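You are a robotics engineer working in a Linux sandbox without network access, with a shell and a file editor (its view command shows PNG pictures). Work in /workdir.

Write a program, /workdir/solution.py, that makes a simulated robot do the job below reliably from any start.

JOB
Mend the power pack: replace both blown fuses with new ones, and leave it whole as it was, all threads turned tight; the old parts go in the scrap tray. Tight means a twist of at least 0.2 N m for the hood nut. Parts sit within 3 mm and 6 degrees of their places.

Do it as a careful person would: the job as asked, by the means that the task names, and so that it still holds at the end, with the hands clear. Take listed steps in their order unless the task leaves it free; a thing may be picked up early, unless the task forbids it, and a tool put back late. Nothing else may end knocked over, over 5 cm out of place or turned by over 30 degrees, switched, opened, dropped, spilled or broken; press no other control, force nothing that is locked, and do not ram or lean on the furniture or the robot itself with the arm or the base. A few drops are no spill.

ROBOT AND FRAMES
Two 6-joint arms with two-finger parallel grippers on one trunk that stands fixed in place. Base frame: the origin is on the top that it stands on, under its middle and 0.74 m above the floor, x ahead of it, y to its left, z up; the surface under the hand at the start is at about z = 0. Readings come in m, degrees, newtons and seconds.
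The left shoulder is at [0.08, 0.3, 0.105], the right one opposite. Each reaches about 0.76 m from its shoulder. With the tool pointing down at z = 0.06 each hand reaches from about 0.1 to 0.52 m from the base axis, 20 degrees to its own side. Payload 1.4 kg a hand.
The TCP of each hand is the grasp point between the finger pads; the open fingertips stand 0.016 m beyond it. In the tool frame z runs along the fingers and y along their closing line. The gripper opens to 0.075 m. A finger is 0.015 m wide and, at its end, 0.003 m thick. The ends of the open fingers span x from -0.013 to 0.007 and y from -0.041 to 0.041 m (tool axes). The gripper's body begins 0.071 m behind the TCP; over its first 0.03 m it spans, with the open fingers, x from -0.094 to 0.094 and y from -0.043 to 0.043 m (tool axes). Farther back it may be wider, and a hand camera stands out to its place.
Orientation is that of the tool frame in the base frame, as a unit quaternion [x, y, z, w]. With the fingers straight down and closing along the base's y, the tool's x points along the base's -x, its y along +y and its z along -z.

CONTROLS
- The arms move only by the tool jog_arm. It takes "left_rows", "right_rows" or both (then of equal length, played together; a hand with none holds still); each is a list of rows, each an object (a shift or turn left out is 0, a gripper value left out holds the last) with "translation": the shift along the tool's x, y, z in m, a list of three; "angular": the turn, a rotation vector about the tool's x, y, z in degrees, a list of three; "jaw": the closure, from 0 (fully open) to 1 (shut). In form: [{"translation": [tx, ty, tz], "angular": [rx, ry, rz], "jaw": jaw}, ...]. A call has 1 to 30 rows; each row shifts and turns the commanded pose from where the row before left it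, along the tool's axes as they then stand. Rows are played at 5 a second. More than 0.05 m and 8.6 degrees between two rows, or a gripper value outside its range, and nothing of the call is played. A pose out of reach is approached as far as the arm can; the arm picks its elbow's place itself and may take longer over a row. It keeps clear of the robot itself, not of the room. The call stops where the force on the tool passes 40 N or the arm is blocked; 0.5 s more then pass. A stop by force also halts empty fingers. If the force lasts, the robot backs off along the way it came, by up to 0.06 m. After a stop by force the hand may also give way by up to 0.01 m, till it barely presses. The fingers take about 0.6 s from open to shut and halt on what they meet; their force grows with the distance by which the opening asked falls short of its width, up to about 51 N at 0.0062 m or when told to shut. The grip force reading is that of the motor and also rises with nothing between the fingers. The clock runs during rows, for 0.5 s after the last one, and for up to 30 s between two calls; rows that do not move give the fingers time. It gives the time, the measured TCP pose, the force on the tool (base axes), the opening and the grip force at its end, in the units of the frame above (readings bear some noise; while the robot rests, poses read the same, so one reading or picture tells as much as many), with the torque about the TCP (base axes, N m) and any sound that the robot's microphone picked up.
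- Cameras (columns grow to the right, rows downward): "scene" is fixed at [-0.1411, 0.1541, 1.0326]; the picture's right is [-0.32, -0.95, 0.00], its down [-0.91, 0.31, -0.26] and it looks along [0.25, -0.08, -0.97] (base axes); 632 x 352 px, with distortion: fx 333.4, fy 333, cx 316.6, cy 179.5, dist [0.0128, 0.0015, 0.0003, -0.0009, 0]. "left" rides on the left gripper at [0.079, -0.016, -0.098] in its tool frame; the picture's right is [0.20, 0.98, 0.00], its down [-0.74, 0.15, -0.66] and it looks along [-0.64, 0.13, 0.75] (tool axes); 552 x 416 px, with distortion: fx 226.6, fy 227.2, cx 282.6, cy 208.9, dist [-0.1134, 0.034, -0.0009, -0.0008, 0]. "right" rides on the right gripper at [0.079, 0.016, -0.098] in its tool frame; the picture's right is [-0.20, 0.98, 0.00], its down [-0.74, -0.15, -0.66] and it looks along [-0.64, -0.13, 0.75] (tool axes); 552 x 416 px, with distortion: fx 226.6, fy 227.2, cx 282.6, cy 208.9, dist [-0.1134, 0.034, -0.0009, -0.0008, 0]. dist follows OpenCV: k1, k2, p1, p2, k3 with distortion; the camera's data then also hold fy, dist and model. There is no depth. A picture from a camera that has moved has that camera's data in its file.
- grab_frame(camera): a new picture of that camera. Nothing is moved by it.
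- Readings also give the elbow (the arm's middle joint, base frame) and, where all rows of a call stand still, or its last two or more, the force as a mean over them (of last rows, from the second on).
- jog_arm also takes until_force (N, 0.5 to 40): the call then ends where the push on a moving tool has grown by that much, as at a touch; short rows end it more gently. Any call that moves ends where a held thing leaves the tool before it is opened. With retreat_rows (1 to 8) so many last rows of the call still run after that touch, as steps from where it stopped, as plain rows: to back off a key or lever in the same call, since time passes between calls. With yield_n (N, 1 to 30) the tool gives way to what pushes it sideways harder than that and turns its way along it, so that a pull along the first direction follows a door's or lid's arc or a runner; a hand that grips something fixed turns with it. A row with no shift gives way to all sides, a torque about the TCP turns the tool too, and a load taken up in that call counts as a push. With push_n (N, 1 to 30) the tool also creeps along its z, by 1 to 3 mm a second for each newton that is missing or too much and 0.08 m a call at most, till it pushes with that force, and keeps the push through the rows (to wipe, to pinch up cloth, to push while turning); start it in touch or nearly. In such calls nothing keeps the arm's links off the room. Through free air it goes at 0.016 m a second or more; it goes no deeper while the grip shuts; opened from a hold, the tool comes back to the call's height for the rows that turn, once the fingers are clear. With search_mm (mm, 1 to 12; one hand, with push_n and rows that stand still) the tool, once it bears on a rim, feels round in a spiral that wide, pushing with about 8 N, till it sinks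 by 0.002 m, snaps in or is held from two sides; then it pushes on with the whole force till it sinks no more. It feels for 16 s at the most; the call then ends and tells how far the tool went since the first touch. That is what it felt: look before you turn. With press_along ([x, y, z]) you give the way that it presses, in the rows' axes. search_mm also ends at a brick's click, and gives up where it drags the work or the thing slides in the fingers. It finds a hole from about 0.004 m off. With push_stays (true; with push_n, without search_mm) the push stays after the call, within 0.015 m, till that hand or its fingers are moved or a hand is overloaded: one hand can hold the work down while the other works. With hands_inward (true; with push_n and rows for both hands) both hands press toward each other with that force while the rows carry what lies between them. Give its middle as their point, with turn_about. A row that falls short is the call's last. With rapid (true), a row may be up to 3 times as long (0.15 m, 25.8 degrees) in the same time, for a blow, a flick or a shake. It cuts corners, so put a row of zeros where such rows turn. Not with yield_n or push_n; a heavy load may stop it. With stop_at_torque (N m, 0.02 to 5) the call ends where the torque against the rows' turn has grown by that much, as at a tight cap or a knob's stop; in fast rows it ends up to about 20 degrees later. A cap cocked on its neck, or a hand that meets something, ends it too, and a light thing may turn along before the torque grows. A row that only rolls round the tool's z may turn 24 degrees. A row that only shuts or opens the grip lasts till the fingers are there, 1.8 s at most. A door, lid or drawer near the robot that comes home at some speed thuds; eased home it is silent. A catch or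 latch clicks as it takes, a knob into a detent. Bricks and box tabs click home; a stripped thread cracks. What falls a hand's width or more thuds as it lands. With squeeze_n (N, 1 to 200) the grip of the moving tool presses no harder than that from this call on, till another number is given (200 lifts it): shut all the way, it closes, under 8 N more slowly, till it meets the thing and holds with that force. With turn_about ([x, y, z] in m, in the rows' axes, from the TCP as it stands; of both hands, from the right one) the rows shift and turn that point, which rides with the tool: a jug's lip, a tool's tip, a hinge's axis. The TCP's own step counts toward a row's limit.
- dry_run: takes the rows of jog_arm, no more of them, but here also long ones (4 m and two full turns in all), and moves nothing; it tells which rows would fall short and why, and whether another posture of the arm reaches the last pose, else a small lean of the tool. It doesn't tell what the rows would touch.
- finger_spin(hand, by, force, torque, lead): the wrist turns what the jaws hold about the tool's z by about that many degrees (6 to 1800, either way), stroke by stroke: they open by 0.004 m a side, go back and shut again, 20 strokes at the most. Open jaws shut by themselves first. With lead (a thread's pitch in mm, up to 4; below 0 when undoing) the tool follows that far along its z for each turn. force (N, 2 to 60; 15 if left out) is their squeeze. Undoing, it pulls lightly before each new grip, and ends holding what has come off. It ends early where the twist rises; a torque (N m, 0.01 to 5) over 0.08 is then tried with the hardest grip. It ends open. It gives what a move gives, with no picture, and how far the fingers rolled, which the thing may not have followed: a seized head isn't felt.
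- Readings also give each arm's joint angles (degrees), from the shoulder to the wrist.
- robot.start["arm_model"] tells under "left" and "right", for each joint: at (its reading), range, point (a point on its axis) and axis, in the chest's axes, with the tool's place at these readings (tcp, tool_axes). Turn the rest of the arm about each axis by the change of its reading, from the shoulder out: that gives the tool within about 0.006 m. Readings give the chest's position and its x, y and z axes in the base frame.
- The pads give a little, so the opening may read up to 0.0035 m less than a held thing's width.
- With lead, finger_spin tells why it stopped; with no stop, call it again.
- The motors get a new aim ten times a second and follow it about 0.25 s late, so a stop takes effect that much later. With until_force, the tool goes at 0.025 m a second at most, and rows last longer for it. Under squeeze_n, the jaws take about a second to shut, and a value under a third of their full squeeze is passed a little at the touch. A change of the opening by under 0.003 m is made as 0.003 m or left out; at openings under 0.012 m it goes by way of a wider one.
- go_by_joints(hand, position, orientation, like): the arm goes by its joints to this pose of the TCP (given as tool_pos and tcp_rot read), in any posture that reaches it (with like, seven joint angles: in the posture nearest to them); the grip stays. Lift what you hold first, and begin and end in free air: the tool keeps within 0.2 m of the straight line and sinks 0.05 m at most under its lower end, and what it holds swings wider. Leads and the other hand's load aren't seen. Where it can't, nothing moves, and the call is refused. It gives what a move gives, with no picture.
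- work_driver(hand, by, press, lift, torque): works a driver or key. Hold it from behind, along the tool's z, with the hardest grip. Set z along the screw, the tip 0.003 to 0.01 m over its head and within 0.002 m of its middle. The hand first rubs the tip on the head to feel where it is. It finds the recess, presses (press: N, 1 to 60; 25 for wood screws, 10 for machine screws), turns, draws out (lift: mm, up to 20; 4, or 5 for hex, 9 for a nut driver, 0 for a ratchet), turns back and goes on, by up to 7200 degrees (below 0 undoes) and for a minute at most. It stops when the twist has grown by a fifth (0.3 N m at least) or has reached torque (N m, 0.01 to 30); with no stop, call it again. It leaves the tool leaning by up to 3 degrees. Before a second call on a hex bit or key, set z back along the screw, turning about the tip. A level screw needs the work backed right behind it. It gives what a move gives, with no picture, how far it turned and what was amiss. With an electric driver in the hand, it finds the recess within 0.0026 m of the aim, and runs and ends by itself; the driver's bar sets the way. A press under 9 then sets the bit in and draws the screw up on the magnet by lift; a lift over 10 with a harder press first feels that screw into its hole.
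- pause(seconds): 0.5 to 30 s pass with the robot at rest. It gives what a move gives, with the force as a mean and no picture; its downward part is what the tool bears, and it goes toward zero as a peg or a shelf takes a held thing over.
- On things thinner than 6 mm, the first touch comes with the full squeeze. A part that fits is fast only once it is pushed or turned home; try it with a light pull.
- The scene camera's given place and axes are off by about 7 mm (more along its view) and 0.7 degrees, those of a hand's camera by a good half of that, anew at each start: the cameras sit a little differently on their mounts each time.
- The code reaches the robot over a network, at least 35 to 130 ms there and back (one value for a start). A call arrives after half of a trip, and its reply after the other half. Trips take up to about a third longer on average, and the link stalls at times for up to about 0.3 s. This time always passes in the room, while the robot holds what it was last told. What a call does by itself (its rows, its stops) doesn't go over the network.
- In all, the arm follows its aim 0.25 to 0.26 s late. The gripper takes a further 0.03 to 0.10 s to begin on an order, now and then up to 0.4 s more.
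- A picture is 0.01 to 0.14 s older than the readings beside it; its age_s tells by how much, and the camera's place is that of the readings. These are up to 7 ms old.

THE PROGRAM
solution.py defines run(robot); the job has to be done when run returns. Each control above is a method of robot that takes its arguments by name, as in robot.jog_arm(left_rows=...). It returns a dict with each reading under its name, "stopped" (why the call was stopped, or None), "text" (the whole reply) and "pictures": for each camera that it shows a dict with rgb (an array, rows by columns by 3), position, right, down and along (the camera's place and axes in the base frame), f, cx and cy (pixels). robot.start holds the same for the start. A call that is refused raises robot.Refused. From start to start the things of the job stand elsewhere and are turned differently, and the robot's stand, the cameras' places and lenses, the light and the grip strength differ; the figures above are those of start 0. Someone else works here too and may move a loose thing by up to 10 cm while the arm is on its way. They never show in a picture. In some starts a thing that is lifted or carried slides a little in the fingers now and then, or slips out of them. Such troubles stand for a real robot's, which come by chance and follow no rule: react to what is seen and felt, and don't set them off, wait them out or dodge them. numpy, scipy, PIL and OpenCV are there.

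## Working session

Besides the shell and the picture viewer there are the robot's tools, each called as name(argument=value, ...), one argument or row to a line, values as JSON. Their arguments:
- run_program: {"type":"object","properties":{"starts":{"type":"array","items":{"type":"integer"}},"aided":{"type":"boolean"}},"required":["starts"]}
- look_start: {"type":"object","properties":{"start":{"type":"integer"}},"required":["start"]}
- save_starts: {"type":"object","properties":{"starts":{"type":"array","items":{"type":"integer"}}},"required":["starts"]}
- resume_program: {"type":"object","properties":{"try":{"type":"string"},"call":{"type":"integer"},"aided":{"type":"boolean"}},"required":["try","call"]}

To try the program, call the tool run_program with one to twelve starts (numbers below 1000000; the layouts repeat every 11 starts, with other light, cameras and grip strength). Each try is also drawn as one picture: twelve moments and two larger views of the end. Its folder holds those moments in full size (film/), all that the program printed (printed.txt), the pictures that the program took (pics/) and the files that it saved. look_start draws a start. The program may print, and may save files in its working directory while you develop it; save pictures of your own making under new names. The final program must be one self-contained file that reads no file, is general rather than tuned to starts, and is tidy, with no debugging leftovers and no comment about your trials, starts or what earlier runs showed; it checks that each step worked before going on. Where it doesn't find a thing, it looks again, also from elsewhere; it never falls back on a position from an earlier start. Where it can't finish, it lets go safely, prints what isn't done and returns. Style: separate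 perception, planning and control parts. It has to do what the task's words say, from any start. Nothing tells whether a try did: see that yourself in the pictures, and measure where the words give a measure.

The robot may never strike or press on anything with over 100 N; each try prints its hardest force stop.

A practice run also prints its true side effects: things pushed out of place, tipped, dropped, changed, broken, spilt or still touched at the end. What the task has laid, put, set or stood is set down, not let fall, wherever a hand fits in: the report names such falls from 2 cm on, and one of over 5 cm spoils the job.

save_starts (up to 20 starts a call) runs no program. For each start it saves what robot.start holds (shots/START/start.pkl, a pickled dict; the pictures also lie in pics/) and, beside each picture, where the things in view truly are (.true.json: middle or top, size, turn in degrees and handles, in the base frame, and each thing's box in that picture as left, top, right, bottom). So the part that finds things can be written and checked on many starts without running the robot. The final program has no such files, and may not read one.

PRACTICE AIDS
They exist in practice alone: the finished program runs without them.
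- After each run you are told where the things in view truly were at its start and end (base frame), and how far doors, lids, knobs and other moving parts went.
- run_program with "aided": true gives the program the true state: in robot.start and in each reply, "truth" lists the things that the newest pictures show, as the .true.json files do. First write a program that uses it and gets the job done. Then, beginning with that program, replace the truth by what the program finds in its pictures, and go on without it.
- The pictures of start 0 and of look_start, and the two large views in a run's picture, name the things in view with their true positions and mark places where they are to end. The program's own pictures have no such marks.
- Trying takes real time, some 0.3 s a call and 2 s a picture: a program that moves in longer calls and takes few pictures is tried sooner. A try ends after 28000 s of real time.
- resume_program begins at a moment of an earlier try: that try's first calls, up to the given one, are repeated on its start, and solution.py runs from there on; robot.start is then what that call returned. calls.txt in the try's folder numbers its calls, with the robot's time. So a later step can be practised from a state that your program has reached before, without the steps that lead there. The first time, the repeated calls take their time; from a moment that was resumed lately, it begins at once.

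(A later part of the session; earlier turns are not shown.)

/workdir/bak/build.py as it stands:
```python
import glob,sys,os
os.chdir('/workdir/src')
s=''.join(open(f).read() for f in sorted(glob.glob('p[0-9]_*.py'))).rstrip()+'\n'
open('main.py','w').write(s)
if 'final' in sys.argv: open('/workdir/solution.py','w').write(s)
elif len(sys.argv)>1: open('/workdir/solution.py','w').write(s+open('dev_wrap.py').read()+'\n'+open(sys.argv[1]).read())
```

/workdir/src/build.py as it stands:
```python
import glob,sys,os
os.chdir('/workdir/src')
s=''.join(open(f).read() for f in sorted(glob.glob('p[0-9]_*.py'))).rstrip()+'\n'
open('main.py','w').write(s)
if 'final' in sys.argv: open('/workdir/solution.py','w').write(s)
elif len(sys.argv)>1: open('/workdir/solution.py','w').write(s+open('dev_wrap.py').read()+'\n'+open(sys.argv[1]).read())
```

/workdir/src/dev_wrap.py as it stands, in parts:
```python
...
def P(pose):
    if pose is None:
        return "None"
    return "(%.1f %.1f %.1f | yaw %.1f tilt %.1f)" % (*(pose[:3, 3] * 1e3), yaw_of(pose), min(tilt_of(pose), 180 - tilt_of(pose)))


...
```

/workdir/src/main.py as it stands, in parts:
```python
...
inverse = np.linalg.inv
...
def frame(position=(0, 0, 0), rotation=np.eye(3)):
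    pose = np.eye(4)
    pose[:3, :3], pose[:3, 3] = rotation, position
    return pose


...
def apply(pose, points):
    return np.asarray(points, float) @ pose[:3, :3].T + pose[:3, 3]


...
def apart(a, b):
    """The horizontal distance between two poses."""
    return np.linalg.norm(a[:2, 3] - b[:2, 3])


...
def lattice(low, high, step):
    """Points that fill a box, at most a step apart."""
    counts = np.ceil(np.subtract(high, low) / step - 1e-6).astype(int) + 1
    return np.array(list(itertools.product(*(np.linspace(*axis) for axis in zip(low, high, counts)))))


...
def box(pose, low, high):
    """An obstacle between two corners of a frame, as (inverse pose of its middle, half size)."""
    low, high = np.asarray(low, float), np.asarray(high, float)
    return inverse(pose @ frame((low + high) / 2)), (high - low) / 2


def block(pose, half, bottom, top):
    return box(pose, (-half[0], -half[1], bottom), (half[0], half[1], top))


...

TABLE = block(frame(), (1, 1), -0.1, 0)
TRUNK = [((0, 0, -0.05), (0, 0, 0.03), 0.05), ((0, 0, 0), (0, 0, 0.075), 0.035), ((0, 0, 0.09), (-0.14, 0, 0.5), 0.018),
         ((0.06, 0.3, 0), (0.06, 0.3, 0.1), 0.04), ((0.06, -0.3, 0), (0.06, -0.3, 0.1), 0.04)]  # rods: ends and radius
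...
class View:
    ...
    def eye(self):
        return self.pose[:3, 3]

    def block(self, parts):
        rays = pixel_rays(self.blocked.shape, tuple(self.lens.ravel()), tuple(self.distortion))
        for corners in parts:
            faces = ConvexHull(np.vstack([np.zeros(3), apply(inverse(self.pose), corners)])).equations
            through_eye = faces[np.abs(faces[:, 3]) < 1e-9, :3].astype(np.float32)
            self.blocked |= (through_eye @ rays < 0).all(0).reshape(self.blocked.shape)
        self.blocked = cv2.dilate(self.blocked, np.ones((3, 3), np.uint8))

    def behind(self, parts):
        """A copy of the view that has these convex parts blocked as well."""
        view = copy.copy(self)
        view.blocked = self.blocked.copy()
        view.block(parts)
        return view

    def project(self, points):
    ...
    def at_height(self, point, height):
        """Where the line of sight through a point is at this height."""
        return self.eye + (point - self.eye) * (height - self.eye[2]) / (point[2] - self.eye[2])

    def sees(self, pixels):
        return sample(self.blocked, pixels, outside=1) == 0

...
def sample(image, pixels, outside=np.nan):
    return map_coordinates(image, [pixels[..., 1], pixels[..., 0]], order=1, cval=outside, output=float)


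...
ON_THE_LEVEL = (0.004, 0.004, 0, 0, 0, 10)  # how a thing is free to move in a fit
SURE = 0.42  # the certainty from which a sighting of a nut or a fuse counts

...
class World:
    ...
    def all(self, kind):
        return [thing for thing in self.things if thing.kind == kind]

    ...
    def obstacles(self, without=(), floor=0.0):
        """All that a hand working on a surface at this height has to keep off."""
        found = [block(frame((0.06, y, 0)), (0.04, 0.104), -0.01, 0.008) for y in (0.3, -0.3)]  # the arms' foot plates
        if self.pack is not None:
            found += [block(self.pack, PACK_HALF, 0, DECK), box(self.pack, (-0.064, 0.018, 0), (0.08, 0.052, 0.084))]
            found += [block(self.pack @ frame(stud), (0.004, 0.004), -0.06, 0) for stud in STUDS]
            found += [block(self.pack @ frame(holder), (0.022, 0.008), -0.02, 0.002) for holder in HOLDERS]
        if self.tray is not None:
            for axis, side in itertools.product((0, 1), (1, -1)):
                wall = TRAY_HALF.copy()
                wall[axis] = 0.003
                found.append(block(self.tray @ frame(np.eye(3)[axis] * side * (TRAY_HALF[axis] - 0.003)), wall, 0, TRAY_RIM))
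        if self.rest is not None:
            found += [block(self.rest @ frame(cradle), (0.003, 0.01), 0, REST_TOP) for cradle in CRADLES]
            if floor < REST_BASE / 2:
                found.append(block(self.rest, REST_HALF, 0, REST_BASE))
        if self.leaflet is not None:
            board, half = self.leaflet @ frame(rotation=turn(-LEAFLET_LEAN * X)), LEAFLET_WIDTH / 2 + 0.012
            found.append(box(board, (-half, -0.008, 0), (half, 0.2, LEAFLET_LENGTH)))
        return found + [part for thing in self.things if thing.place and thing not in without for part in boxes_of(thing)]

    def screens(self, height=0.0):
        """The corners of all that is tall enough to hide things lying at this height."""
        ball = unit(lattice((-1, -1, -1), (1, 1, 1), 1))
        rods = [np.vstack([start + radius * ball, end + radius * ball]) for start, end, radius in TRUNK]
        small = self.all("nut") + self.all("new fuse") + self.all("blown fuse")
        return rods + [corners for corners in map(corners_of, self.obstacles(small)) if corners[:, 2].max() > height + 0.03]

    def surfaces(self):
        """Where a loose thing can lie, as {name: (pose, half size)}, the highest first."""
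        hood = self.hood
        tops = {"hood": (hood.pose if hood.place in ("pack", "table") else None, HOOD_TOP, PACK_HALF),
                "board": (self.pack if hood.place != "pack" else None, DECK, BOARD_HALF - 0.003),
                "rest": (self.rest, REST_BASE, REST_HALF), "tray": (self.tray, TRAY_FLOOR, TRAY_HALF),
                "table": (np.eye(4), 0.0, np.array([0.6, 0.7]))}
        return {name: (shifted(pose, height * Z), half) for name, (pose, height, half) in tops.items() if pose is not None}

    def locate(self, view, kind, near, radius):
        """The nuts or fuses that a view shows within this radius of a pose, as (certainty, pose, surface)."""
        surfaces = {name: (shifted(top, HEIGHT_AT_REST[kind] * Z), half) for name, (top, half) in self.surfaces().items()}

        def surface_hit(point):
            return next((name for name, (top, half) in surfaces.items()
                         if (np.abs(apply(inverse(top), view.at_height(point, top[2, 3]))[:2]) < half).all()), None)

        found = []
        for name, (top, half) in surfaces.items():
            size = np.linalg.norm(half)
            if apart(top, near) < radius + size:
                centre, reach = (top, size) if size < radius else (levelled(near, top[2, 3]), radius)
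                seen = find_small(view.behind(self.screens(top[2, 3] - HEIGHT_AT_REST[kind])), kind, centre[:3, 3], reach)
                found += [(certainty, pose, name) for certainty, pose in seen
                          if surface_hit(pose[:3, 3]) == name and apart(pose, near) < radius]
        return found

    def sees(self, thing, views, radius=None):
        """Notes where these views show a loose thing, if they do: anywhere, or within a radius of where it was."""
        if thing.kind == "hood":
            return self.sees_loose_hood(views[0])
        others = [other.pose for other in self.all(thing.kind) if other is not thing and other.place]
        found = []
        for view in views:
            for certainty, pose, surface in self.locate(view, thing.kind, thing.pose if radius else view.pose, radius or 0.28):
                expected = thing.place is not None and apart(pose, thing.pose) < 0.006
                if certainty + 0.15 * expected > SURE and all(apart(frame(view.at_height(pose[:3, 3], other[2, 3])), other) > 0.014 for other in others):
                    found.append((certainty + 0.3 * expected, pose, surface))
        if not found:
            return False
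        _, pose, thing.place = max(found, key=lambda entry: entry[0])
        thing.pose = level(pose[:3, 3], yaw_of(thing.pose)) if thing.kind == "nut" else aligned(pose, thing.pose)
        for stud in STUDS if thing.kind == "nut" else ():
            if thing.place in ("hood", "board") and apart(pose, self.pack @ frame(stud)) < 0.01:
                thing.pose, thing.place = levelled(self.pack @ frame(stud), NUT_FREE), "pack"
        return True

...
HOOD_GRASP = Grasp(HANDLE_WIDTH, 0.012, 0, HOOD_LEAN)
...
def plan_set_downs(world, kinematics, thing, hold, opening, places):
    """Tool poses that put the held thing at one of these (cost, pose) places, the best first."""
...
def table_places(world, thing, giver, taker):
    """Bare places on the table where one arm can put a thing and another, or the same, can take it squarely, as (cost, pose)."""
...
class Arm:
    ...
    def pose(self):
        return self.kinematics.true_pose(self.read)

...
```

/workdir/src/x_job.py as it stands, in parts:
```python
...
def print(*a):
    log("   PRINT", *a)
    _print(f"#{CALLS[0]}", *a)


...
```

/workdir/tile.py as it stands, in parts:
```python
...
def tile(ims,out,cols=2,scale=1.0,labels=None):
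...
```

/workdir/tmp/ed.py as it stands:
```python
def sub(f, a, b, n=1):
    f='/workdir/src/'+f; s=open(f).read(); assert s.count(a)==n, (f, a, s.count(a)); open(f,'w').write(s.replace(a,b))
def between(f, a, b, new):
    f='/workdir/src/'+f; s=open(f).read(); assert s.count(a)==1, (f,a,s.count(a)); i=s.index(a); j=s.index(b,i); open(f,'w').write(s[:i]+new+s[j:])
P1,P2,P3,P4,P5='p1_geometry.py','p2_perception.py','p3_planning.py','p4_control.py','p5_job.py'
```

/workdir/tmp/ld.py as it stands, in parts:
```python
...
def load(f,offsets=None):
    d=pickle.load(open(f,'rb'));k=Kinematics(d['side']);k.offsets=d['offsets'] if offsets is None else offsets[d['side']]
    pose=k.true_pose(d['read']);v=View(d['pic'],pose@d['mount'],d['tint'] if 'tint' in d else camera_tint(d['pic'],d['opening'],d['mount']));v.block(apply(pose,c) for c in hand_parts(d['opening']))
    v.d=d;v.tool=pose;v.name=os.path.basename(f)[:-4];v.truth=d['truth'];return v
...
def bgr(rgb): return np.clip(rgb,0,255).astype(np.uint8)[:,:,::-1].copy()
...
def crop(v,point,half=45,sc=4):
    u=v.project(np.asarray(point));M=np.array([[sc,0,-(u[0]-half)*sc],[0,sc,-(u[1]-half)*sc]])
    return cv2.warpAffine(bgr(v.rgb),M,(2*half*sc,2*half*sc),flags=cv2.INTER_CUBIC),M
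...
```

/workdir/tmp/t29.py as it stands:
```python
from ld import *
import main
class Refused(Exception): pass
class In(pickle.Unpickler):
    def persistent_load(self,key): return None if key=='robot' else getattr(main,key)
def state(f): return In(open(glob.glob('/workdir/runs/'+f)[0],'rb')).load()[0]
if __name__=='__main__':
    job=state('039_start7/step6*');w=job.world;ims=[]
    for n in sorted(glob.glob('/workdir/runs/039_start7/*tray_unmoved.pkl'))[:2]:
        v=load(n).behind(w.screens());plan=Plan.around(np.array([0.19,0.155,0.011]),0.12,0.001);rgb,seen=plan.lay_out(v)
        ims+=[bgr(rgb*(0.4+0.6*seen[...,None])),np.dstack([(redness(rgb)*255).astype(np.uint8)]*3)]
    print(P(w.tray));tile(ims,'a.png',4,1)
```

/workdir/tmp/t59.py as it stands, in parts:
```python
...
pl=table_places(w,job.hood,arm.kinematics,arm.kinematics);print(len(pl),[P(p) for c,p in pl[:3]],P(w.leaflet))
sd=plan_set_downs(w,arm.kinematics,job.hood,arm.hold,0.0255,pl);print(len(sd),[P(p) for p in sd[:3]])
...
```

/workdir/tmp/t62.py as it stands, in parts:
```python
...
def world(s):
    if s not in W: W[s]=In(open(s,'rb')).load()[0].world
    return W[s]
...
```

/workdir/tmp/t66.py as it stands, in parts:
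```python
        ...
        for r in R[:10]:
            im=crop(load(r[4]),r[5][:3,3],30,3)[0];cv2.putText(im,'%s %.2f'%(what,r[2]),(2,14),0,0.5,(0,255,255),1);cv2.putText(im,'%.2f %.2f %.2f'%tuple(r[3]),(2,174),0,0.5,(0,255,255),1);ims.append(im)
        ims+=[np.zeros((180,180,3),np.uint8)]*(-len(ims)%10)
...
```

View /workdir/tmp/b.png

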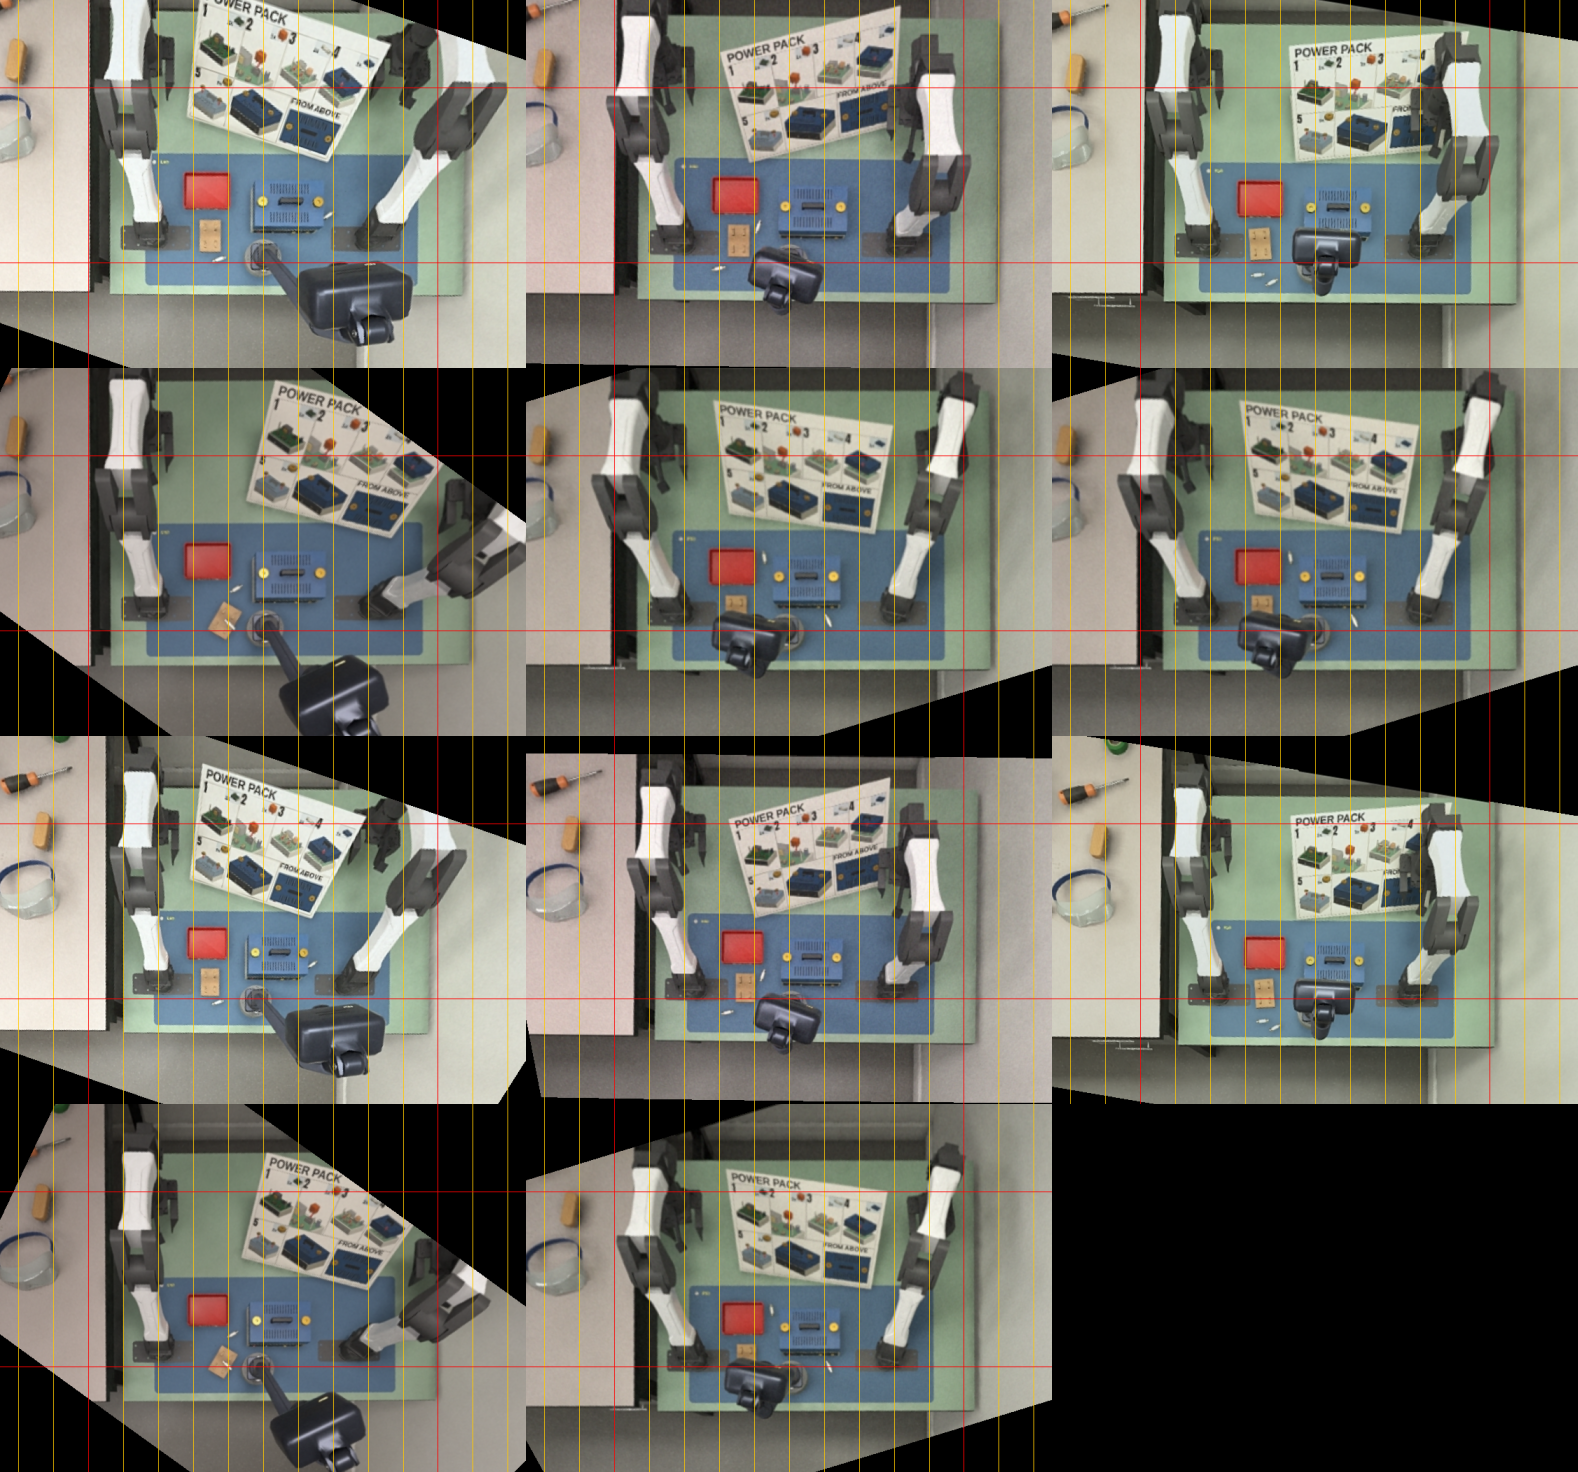

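```bash
cat /tmp/bash_jobs.1000/691bd5dce751/stdout /tmp/bash_jobs.1000/691bd5dce751/stderr
```

```text
new fuse hit 373 [0.04 0.04 0.06 0.07 0.07 0.07 0.09 0.09 0.1  0.1  0.1  0.11 0.11 0.11]
new fuse false 842 [0.57 0.43 0.43 0.42 0.42 0.42 0.41 0.41 0.41 0.4  0.4  0.4  0.4  0.4 ]
new fuse miss 2 [0 0]
blown fuse hit 277 [0.08 0.09 0.09 0.09 0.1  0.1  0.1  0.11 0.11 0.11 0.11 0.11 0.12 0.12]
blown fuse false 670 [0.49 0.45 0.44 0.43 0.42 0.4  0.4  0.39 0.36 0.36 0.35 0.34 0.34 0.33]
blown fuse miss 1 [0]

real	12m51.396s
user	25m25.458s
sys	0m0.811s
```

View /workdir/tmp/a.png

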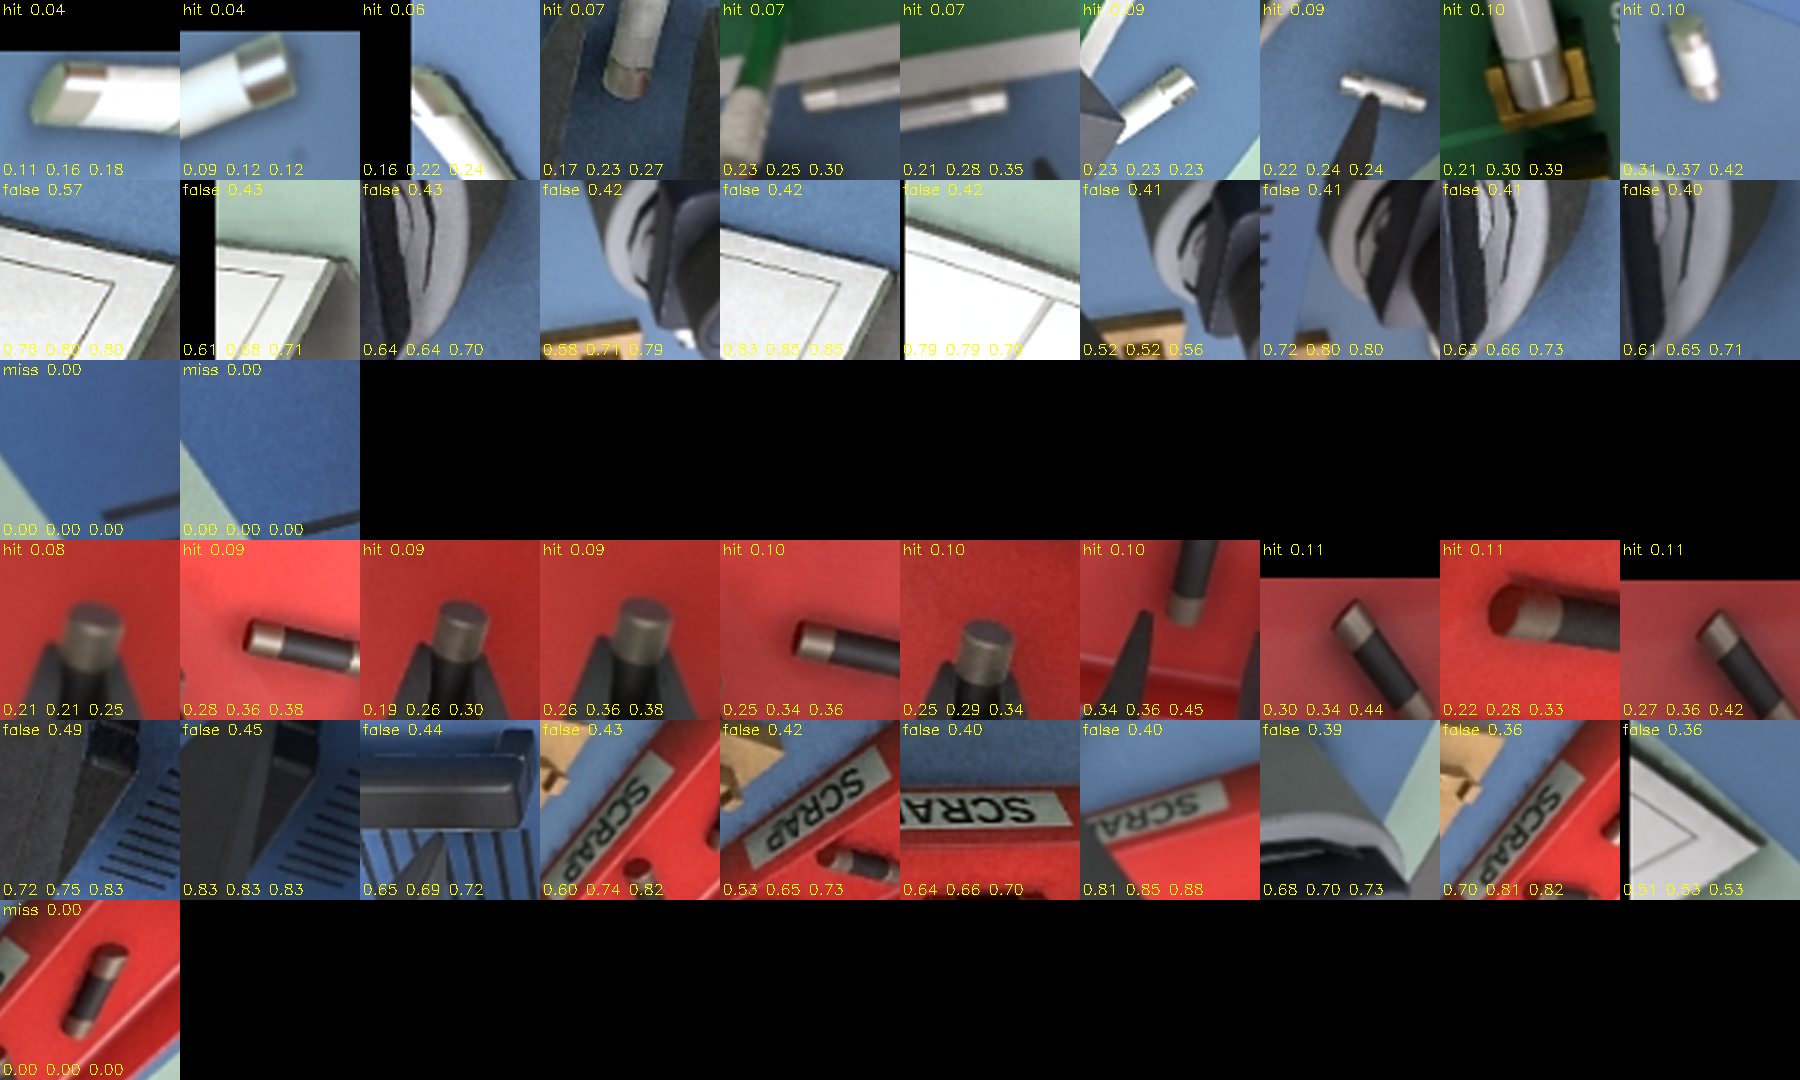

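```bash
cd /workdir/tmp; cat > t67.py <<'E'
from t62 import *
res=pickle.load(open('o65.p','rb'));S=dict(items)
best={}
rows=[]
for r in res:
    if r[1]=='miss' or r[2]<0.25: continue
    v=load(r[4]);w=world(S[r[4]]);p=r[5]
    vb=v.behind(w.screens(p[2,3]-0.005));vis=vb.sees(v.project(apply(p,lattice((-0.024,-0.01,0),(0.024,0.01,0),0.002)))).mean()
    g=v.rgb.mean(2)
    def med(xs,q=50): return np.percentile(sample(g,v.project(apply(p,np.vstack([lattice((x-0.003,-0.003,0),(x+0.003,0.003,0),0.001) for x in xs]))),0),q)+10
    b=med((-0.003,0.003));f=(b/med((-0.0145,)),b/med((0.0145,)))
    rows.append((r,vis,min(f),max(f),v.d['held']))
pickle.dump(rows,open('o67.p','wb'))
E
python3 t67.py; cat > t68.py <<'E'
from t62 import *
rows=pickle.load(open('o67.p','rb'));ims=[]
for kind in ('new fuse','blown fuse'):
    H=[x for x in rows if x[0][0]==kind and x[0][1]=='hit' and x[0][5][2,3]<0.03 and x[4] is None]
    H=[x for x in H if not any(y[0][4]==x[0][4] and y[0][2]>x[0][2] and apart(y[0][5],x[0][5])<0.035 for y in H)]
    F=[x for x in rows if x[0][0]==kind and x[0][1]=='false' and x[0][2]>0.33]
    for nm,R in (('hit',H),('false',F)):
        a=np.array([[x[0][2],*x[0][3],*x[1:4]] for x in R]);print(kind,nm,len(R));print(np.percentile(a,(0,2,5,10,50,90,95,100),axis=0).round(2))
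        R.sort(key=lambda x:x[0][2] if nm=='hit' else -x[0][2])
        for x in R[:20]:
            r=x[0];im=crop(load(r[4]),r[5][:3,3],30,3)[0];cv2.putText(im,'%s %.2f'%(nm,r[2]),(2,14),0,0.5,(0,255,255),1);cv2.putText(im,'%.2f %.2f %.2f'%tuple(x[1:4]),(2,174),0,0.5,(0,0,255),1);ims.append(im)
        ims+=[np.zeros((180,180,3),np.uint8)]*(-len(ims)%10)
tile(ims,'a.png',10,1)
E
python3 t68.py
```

```text
new fuse hit 222
[[ 0.27  0.39  0.5   0.53  0.32  0.06  0.79]
 [ 0.29  0.5   0.58  0.66  0.39  0.74  0.98]
 [ 0.35  0.55  0.63  0.72  0.47  0.9   1.04]
 [ 0.45  0.63  0.73  0.81  0.55  0.99  1.09]
 [ 0.76  0.89  0.93  0.96  0.96  1.22  1.48]
 [ 0.96  1.    1.    1.    1.    1.5   2.01]
 [ 0.99  1.    1.    1.    1.    1.6   2.85]
 [ 1.    1.03  1.03  1.03  1.    1.75 26.5 ]]
new fuse false 58
[[ 0.33  0.38  0.45  0.49  0.38  0.55  0.74]
 [ 0.33  0.41  0.46  0.51  0.39  0.74  0.98]
 [ 0.33  0.45  0.49  0.55  0.43  0.92  0.99]
 [ 0.33  0.49  0.54  0.58  0.44  0.96  1.  ]
 [ 0.37  0.65  0.69  0.7   0.57  0.99  1.03]
 [ 0.41  0.8   0.81  0.82  0.75  1.04  2.59]
 [ 0.42  0.81  0.83  0.85  0.79  1.06  4.19]
 [ 0.57  0.87  0.9   0.97  0.91  1.54 23.45]]
blown fuse hit 127
[[0.28 0.42 0.5  0.57 0.5  0.44 0.51]
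 [0.35 0.51 0.53 0.65 0.73 0.44 0.53]
 [0.45 0.53 0.61 0.71 0.79 0.47 0.54]
 [0.51 0.58 0.69 0.76 0.93 0.48 0.56]
 [0.7  0.81 0.86 0.9  1.   0.56 0.63]
 [0.85 0.96 0.98 0.99 1.   0.74 1.02]
 [0.89 0.98 1.   1.   1.   0.93 1.44]
 [0.98 1.   1.   1.   1.   1.55 9.75]]
blown fuse false 15
[[0.33 0.51 0.53 0.53 0.43 0.44 0.83]
 [0.33 0.52 0.54 0.55 0.44 0.49 0.84]
 [0.33 0.52 0.56 0.57 0.46 0.57 0.86]
 [0.34 0.54 0.6  0.63 0.49 0.65 0.89]
 [0.39 0.65 0.74 0.78 0.93 0.78 1.01]
 [0.45 0.8  0.83 0.85 1.   0.97 1.19]
 [0.46 0.81 0.84 0.87 1.   1.01 1.26]
 [0.49 0.83 0.85 0.88 1.   1.08 1.33]]
```

View /workdir/tmp/a.png

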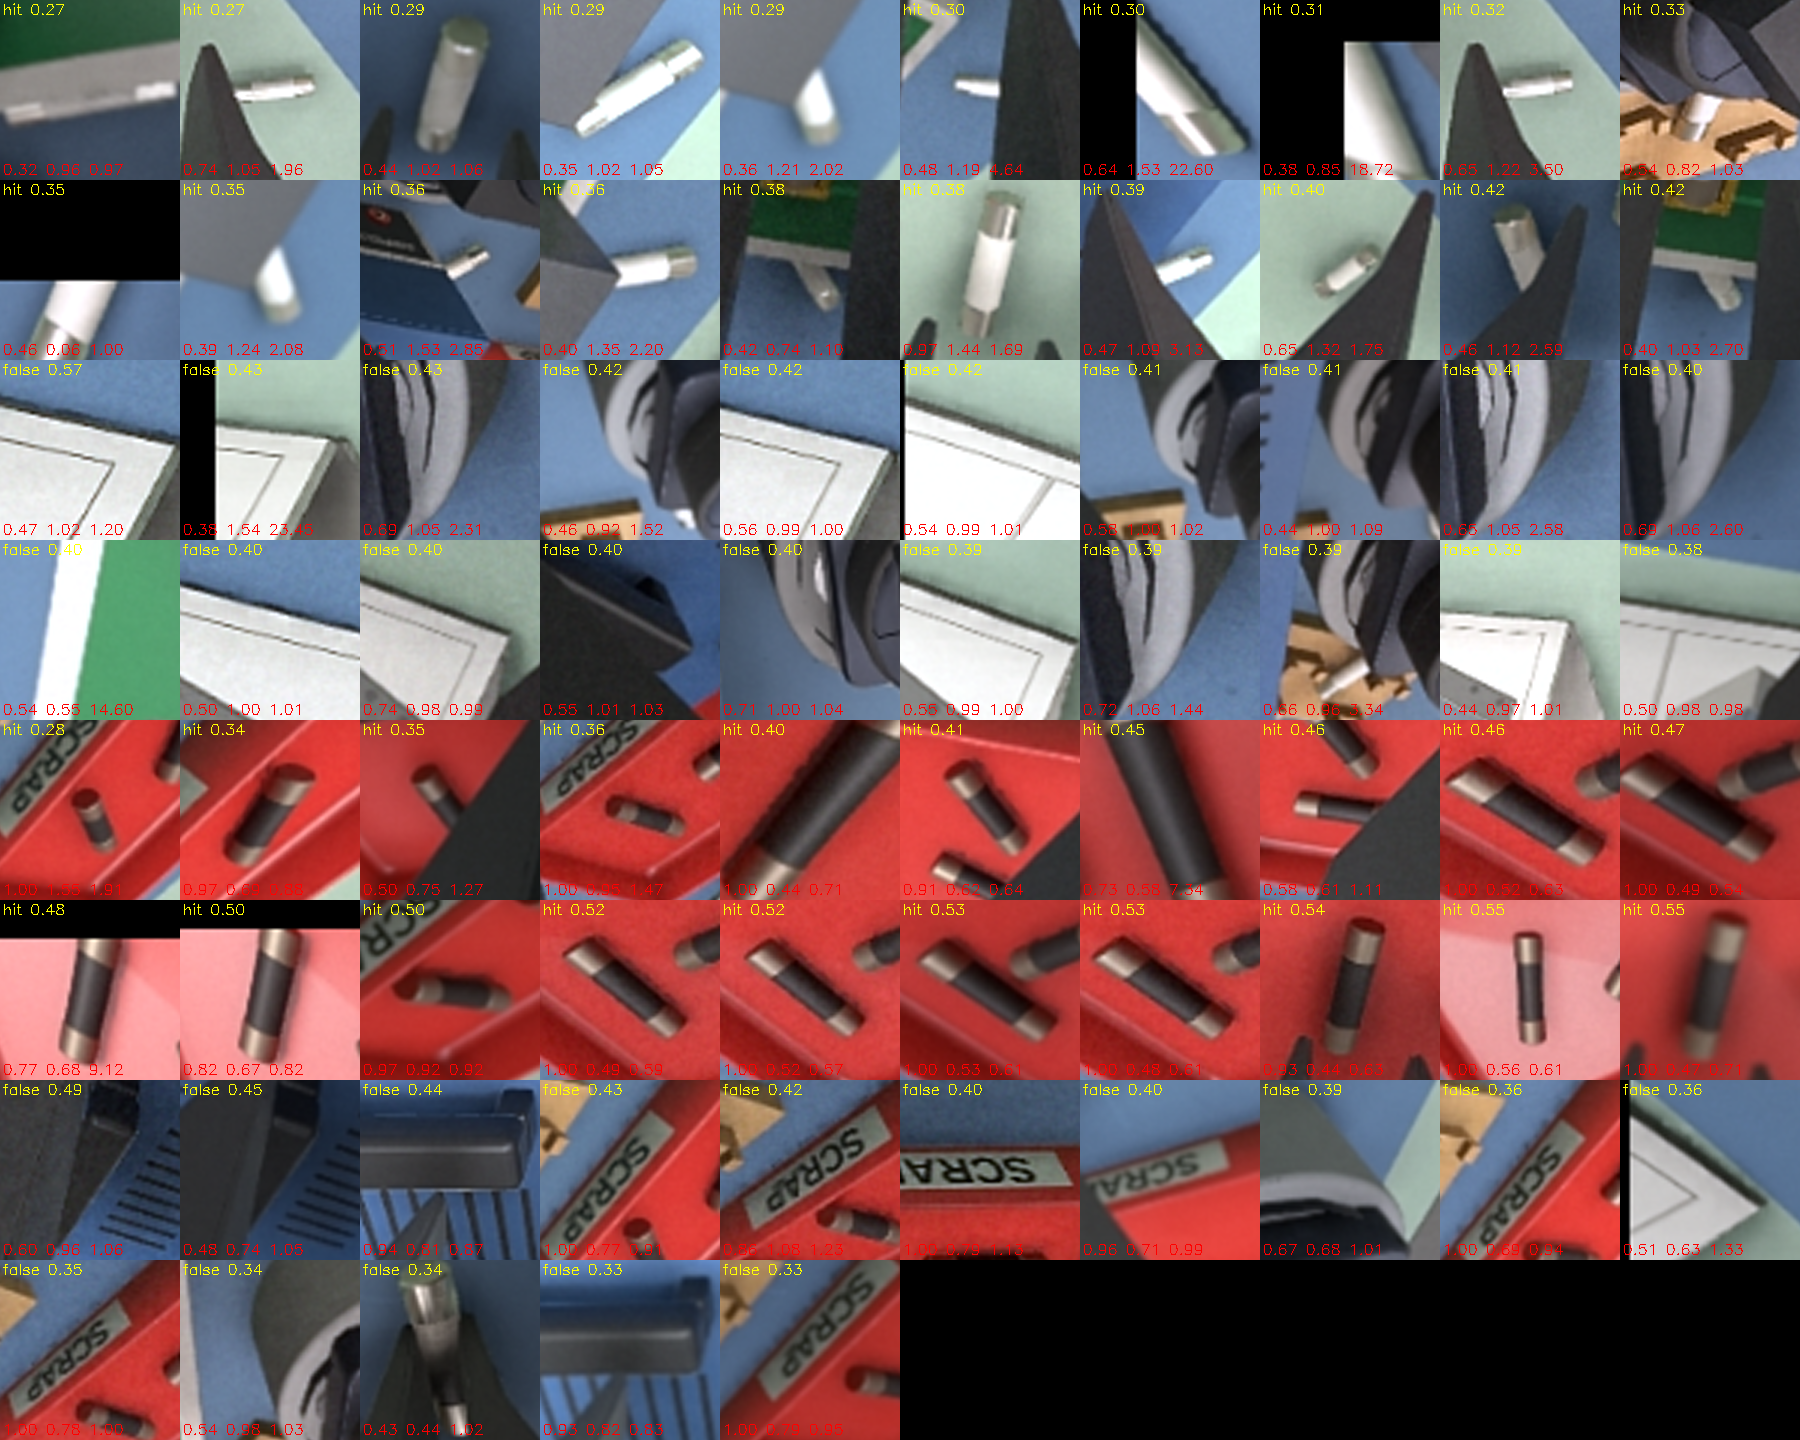

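```bash
cd /workdir/src; PYTHONPATH=/workdir/tmp python3 - <<'E'
from ed import *
sub(P1,'''TABLE = block(frame(), (1, 1), -0.1, 0)
''','''# The robot's own work place: its table, the bench to the left of that, the wall to the right and the arms' foot plates.
TABLE_MIDDLE, TABLE_HALF = frame((0.3, -0.078, 0)), np.array([0.4, 0.508])
TABLE = block(TABLE_MIDDLE, TABLE_HALF, -0.1, 0)
FURNITURE = [box(frame(), (-0.2, 0.435, -0.1), (0.8, 0.8, 0.145)), box(frame(), (-0.2, -0.8, -0.1), (0.8, -0.595, 0.6))]
FOOT_PLATES = [block(frame((0.06, y, 0)), (0.04, 0.104), -0.01, 0.008) for y in (0.3, -0.3)]
''')
sub(P2,'''        found = [block(frame((0.06, y, 0)), (0.04, 0.104), -0.01, 0.008) for y in (0.3, -0.3)]  # the arms' foot plates
''','''        found = FURNITURE + FOOT_PLATES
''')
sub(P2,'''"table": (np.eye(4), 0.0, np.array([0.6, 0.7]))}''','''"table": (TABLE_MIDDLE, 0.0, TABLE_HALF)}''')
sub(P2,'''        def surface_hit(point):
            return next((name for name, (top, half) in surfaces.items()
                         if (np.abs(apply(inverse(top), view.at_height(point, top[2, 3]))[:2]) < half).all()), None)
''','''        def surface_under(pose):
            return next((name for name, (top, half) in surfaces.items() if (np.abs((inverse(top) @ pose)[:2, 3]) < half).all()), None)
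''')
sub(P2,'''if surface_hit(pose[:3, 3]) == name and''','''if surface_under(pose) == name and''')
sub(P2,'SURE = 0.42 ','SURE = 0.5 ')
sub(P2,'certainty + 0.15 * expected > SURE','certainty + 0.23 * expected > SURE')
E
python3 build.py; cd ../tmp; cat t59.py; cat > t69.py <<'E'
from t29 import *
ims=[]
for s in range(22,33):
    job=state('045_start%d/step3_*'%s);w=job.world;k=job.arms[1].kinematics
    t=time.process_time();pl=table_places(w,w.hood,k,k);t=time.process_time()-t
    hold=HOOD_GRASP.hold(w.hood,HOOD_GRASP.tool(w.hood));sd=plan_set_downs(w,k,w.hood,hold,0.027,pl)
    print(s,s%11,len(pl),len(sd),'%.1fs'%t,P(pl[0][1]) if pl else None,'%.0f'%pl[0][0] if pl else None,P(sd[0]@hold) if sd else None,P(w.leaflet))
    im=bgr(w.table.rgb*(0.6+0.4*(w.table.bare_within>0.012)[...,None]))
    for tool in sd[:1]:
        c=apply(tool@hold,[[x*0.09,y*0.06,0] for x,y in ((1,1),(1,-1),(-1,-1),(-1,1))]);cv2.polylines(im,[((c[:,:2]-(-0.2,-0.6))/0.003).astype(np.int32)],True,(0,255,255))
    ims.append(np.ascontiguousarray(im.transpose(1,0,2)[::-1,::-1]))
tile(ims,'a.png',4,1)
E
python3 t69.py
```

```text
from t29 import *
job=state('045_start28/step9*');w=job.world;f=job.new[1];print(P(f.pose),f.place,P(w.rest))
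for arm in job.arms:
    c=plan_grasps(w,f,[arm.kinematics]);print(arm.side,len(c),[(g.yaw,g.lean,g.roll,g.gap) for k,g in c[:6]],arm.kinematics.offsets)
k=job.arms[0].kinematics;obs=w.obstacles(without=[f]);R=[]
for g in grasp_choices('new fuse'):
    tool=g.tool(f)
    if k.slack(tool)<6: continue
    ap=[tool]+[backed_off(k,tool,d) for d in (0.025,0.05)]
    if any(a is None for a in ap): continue
    r=rooms_at(k,ap,hand_points(g.opening),obs);R.append((r.min(),np.unravel_index(r.argmin(),r.shape),g,k.joints(tool).round()))
R.sort(key=lambda e:-e[0]);print(len(R),len(obs),len(grasp_choices('new fuse')))
for e in R[:8]: print('%.1f'%(e[0]*1e3),*map(int,e[1]),e[2].yaw,e[2].lean,e[2].roll,e[3])
job=state('045_start23/step5*');w=job.world;arm=job.arms[1]
v=load(glob.glob('/workdir/runs/045_start23/197_*.pkl')[0]);arm.read=v.d['read'];arm.opening=0.0135;arm.carry(job.hood,v.d['hold'])
pl=table_places(w,job.hood,arm.kinematics,arm.kinematics);print(len(pl),[P(p) for c,p in pl[:3]],P(w.leaflet))
sd=plan_set_downs(w,arm.kinematics,job.hood,arm.hold,0.0255,pl);print(len(sd),[P(p) for p in sd[:3]])
for n in job.nuts: print(P(n.pose))
22 0 240 240 1.2s (240.0 -380.0 -46.0 | yaw -90.0 tilt 0.0) 17 (280.0 -360.0 -46.0 | yaw -30.0 tilt 0.0) (343.0 15.0 0.0 | yaw -108.0 tilt 0.0)
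23 1 24 21 1.1s (220.0 -460.0 -46.0 | yaw -30.0 tilt 0.0) 68 (220.0 -460.0 -46.0 | yaw -30.0 tilt 0.0) (319.0 -153.0 0.0 | yaw -104.0 tilt 0.0)
24 2 240 229 1.1s (240.0 -300.0 -46.0 | yaw 90.0 tilt 0.0) 22 (260.0 -380.0 -46.0 | yaw -60.0 tilt 0.0) (361.0 -102.0 0.0 | yaw -88.0 tilt 0.0)
25 3 240 233 1.1s (260.0 -400.0 -46.0 | yaw -60.0 tilt 0.0) 23 (260.0 -400.0 -46.0 | yaw -60.0 tilt 0.0) (352.0 -102.0 0.0 | yaw -86.0 tilt 0.0)
26 4 240 237 1.2s (260.0 -420.0 -46.0 | yaw 0.0 tilt 0.0) 22 (260.0 -420.0 -46.0 | yaw -0.0 tilt 0.0) (319.0 -51.0 0.0 | yaw -100.0 tilt 0.0)
27 5 240 238 1.2s (260.0 -320.0 -46.0 | yaw 90.0 tilt 0.0) 16 (280.0 -300.0 -46.0 | yaw -60.0 tilt 0.0) (358.0 -75.0 0.0 | yaw -72.0 tilt 0.0)
28 6 240 240 1.1s (260.0 -320.0 -46.0 | yaw 90.0 tilt 0.0) 15 (280.0 -340.0 -46.0 | yaw -30.0 tilt 0.0) (367.0 -45.0 0.0 | yaw -78.0 tilt 0.0)
29 7 236 225 1.1s (220.0 -400.0 -46.0 | yaw -90.0 tilt 0.0) 25 (220.0 -400.0 -46.0 | yaw -90.0 tilt 0.0) (328.0 -150.0 0.0 | yaw -82.0 tilt 0.0)
30 8 240 240 1.1s (260.0 -400.0 -46.0 | yaw 0.0 tilt 0.0) 20 (280.0 -400.0 -46.0 | yaw -30.0 tilt 0.0) (331.0 -45.0 0.0 | yaw -90.0 tilt 0.0)
31 9 211 201 1.1s (220.0 -440.0 -46.0 | yaw -90.0 tilt 0.0) 27 (220.0 -440.0 -46.0 | yaw -90.0 tilt 0.0) (325.0 -153.0 0.0 | yaw -84.0 tilt 0.0)
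32 10 240 238 1.1s (260.0 -400.0 -46.0 | yaw 0.0 tilt 0.0) 20 (260.0 -400.0 -46.0 | yaw -0.0 tilt 0.0) (286.0 -36.0 0.0 | yaw -92.0 tilt 0.0)
```

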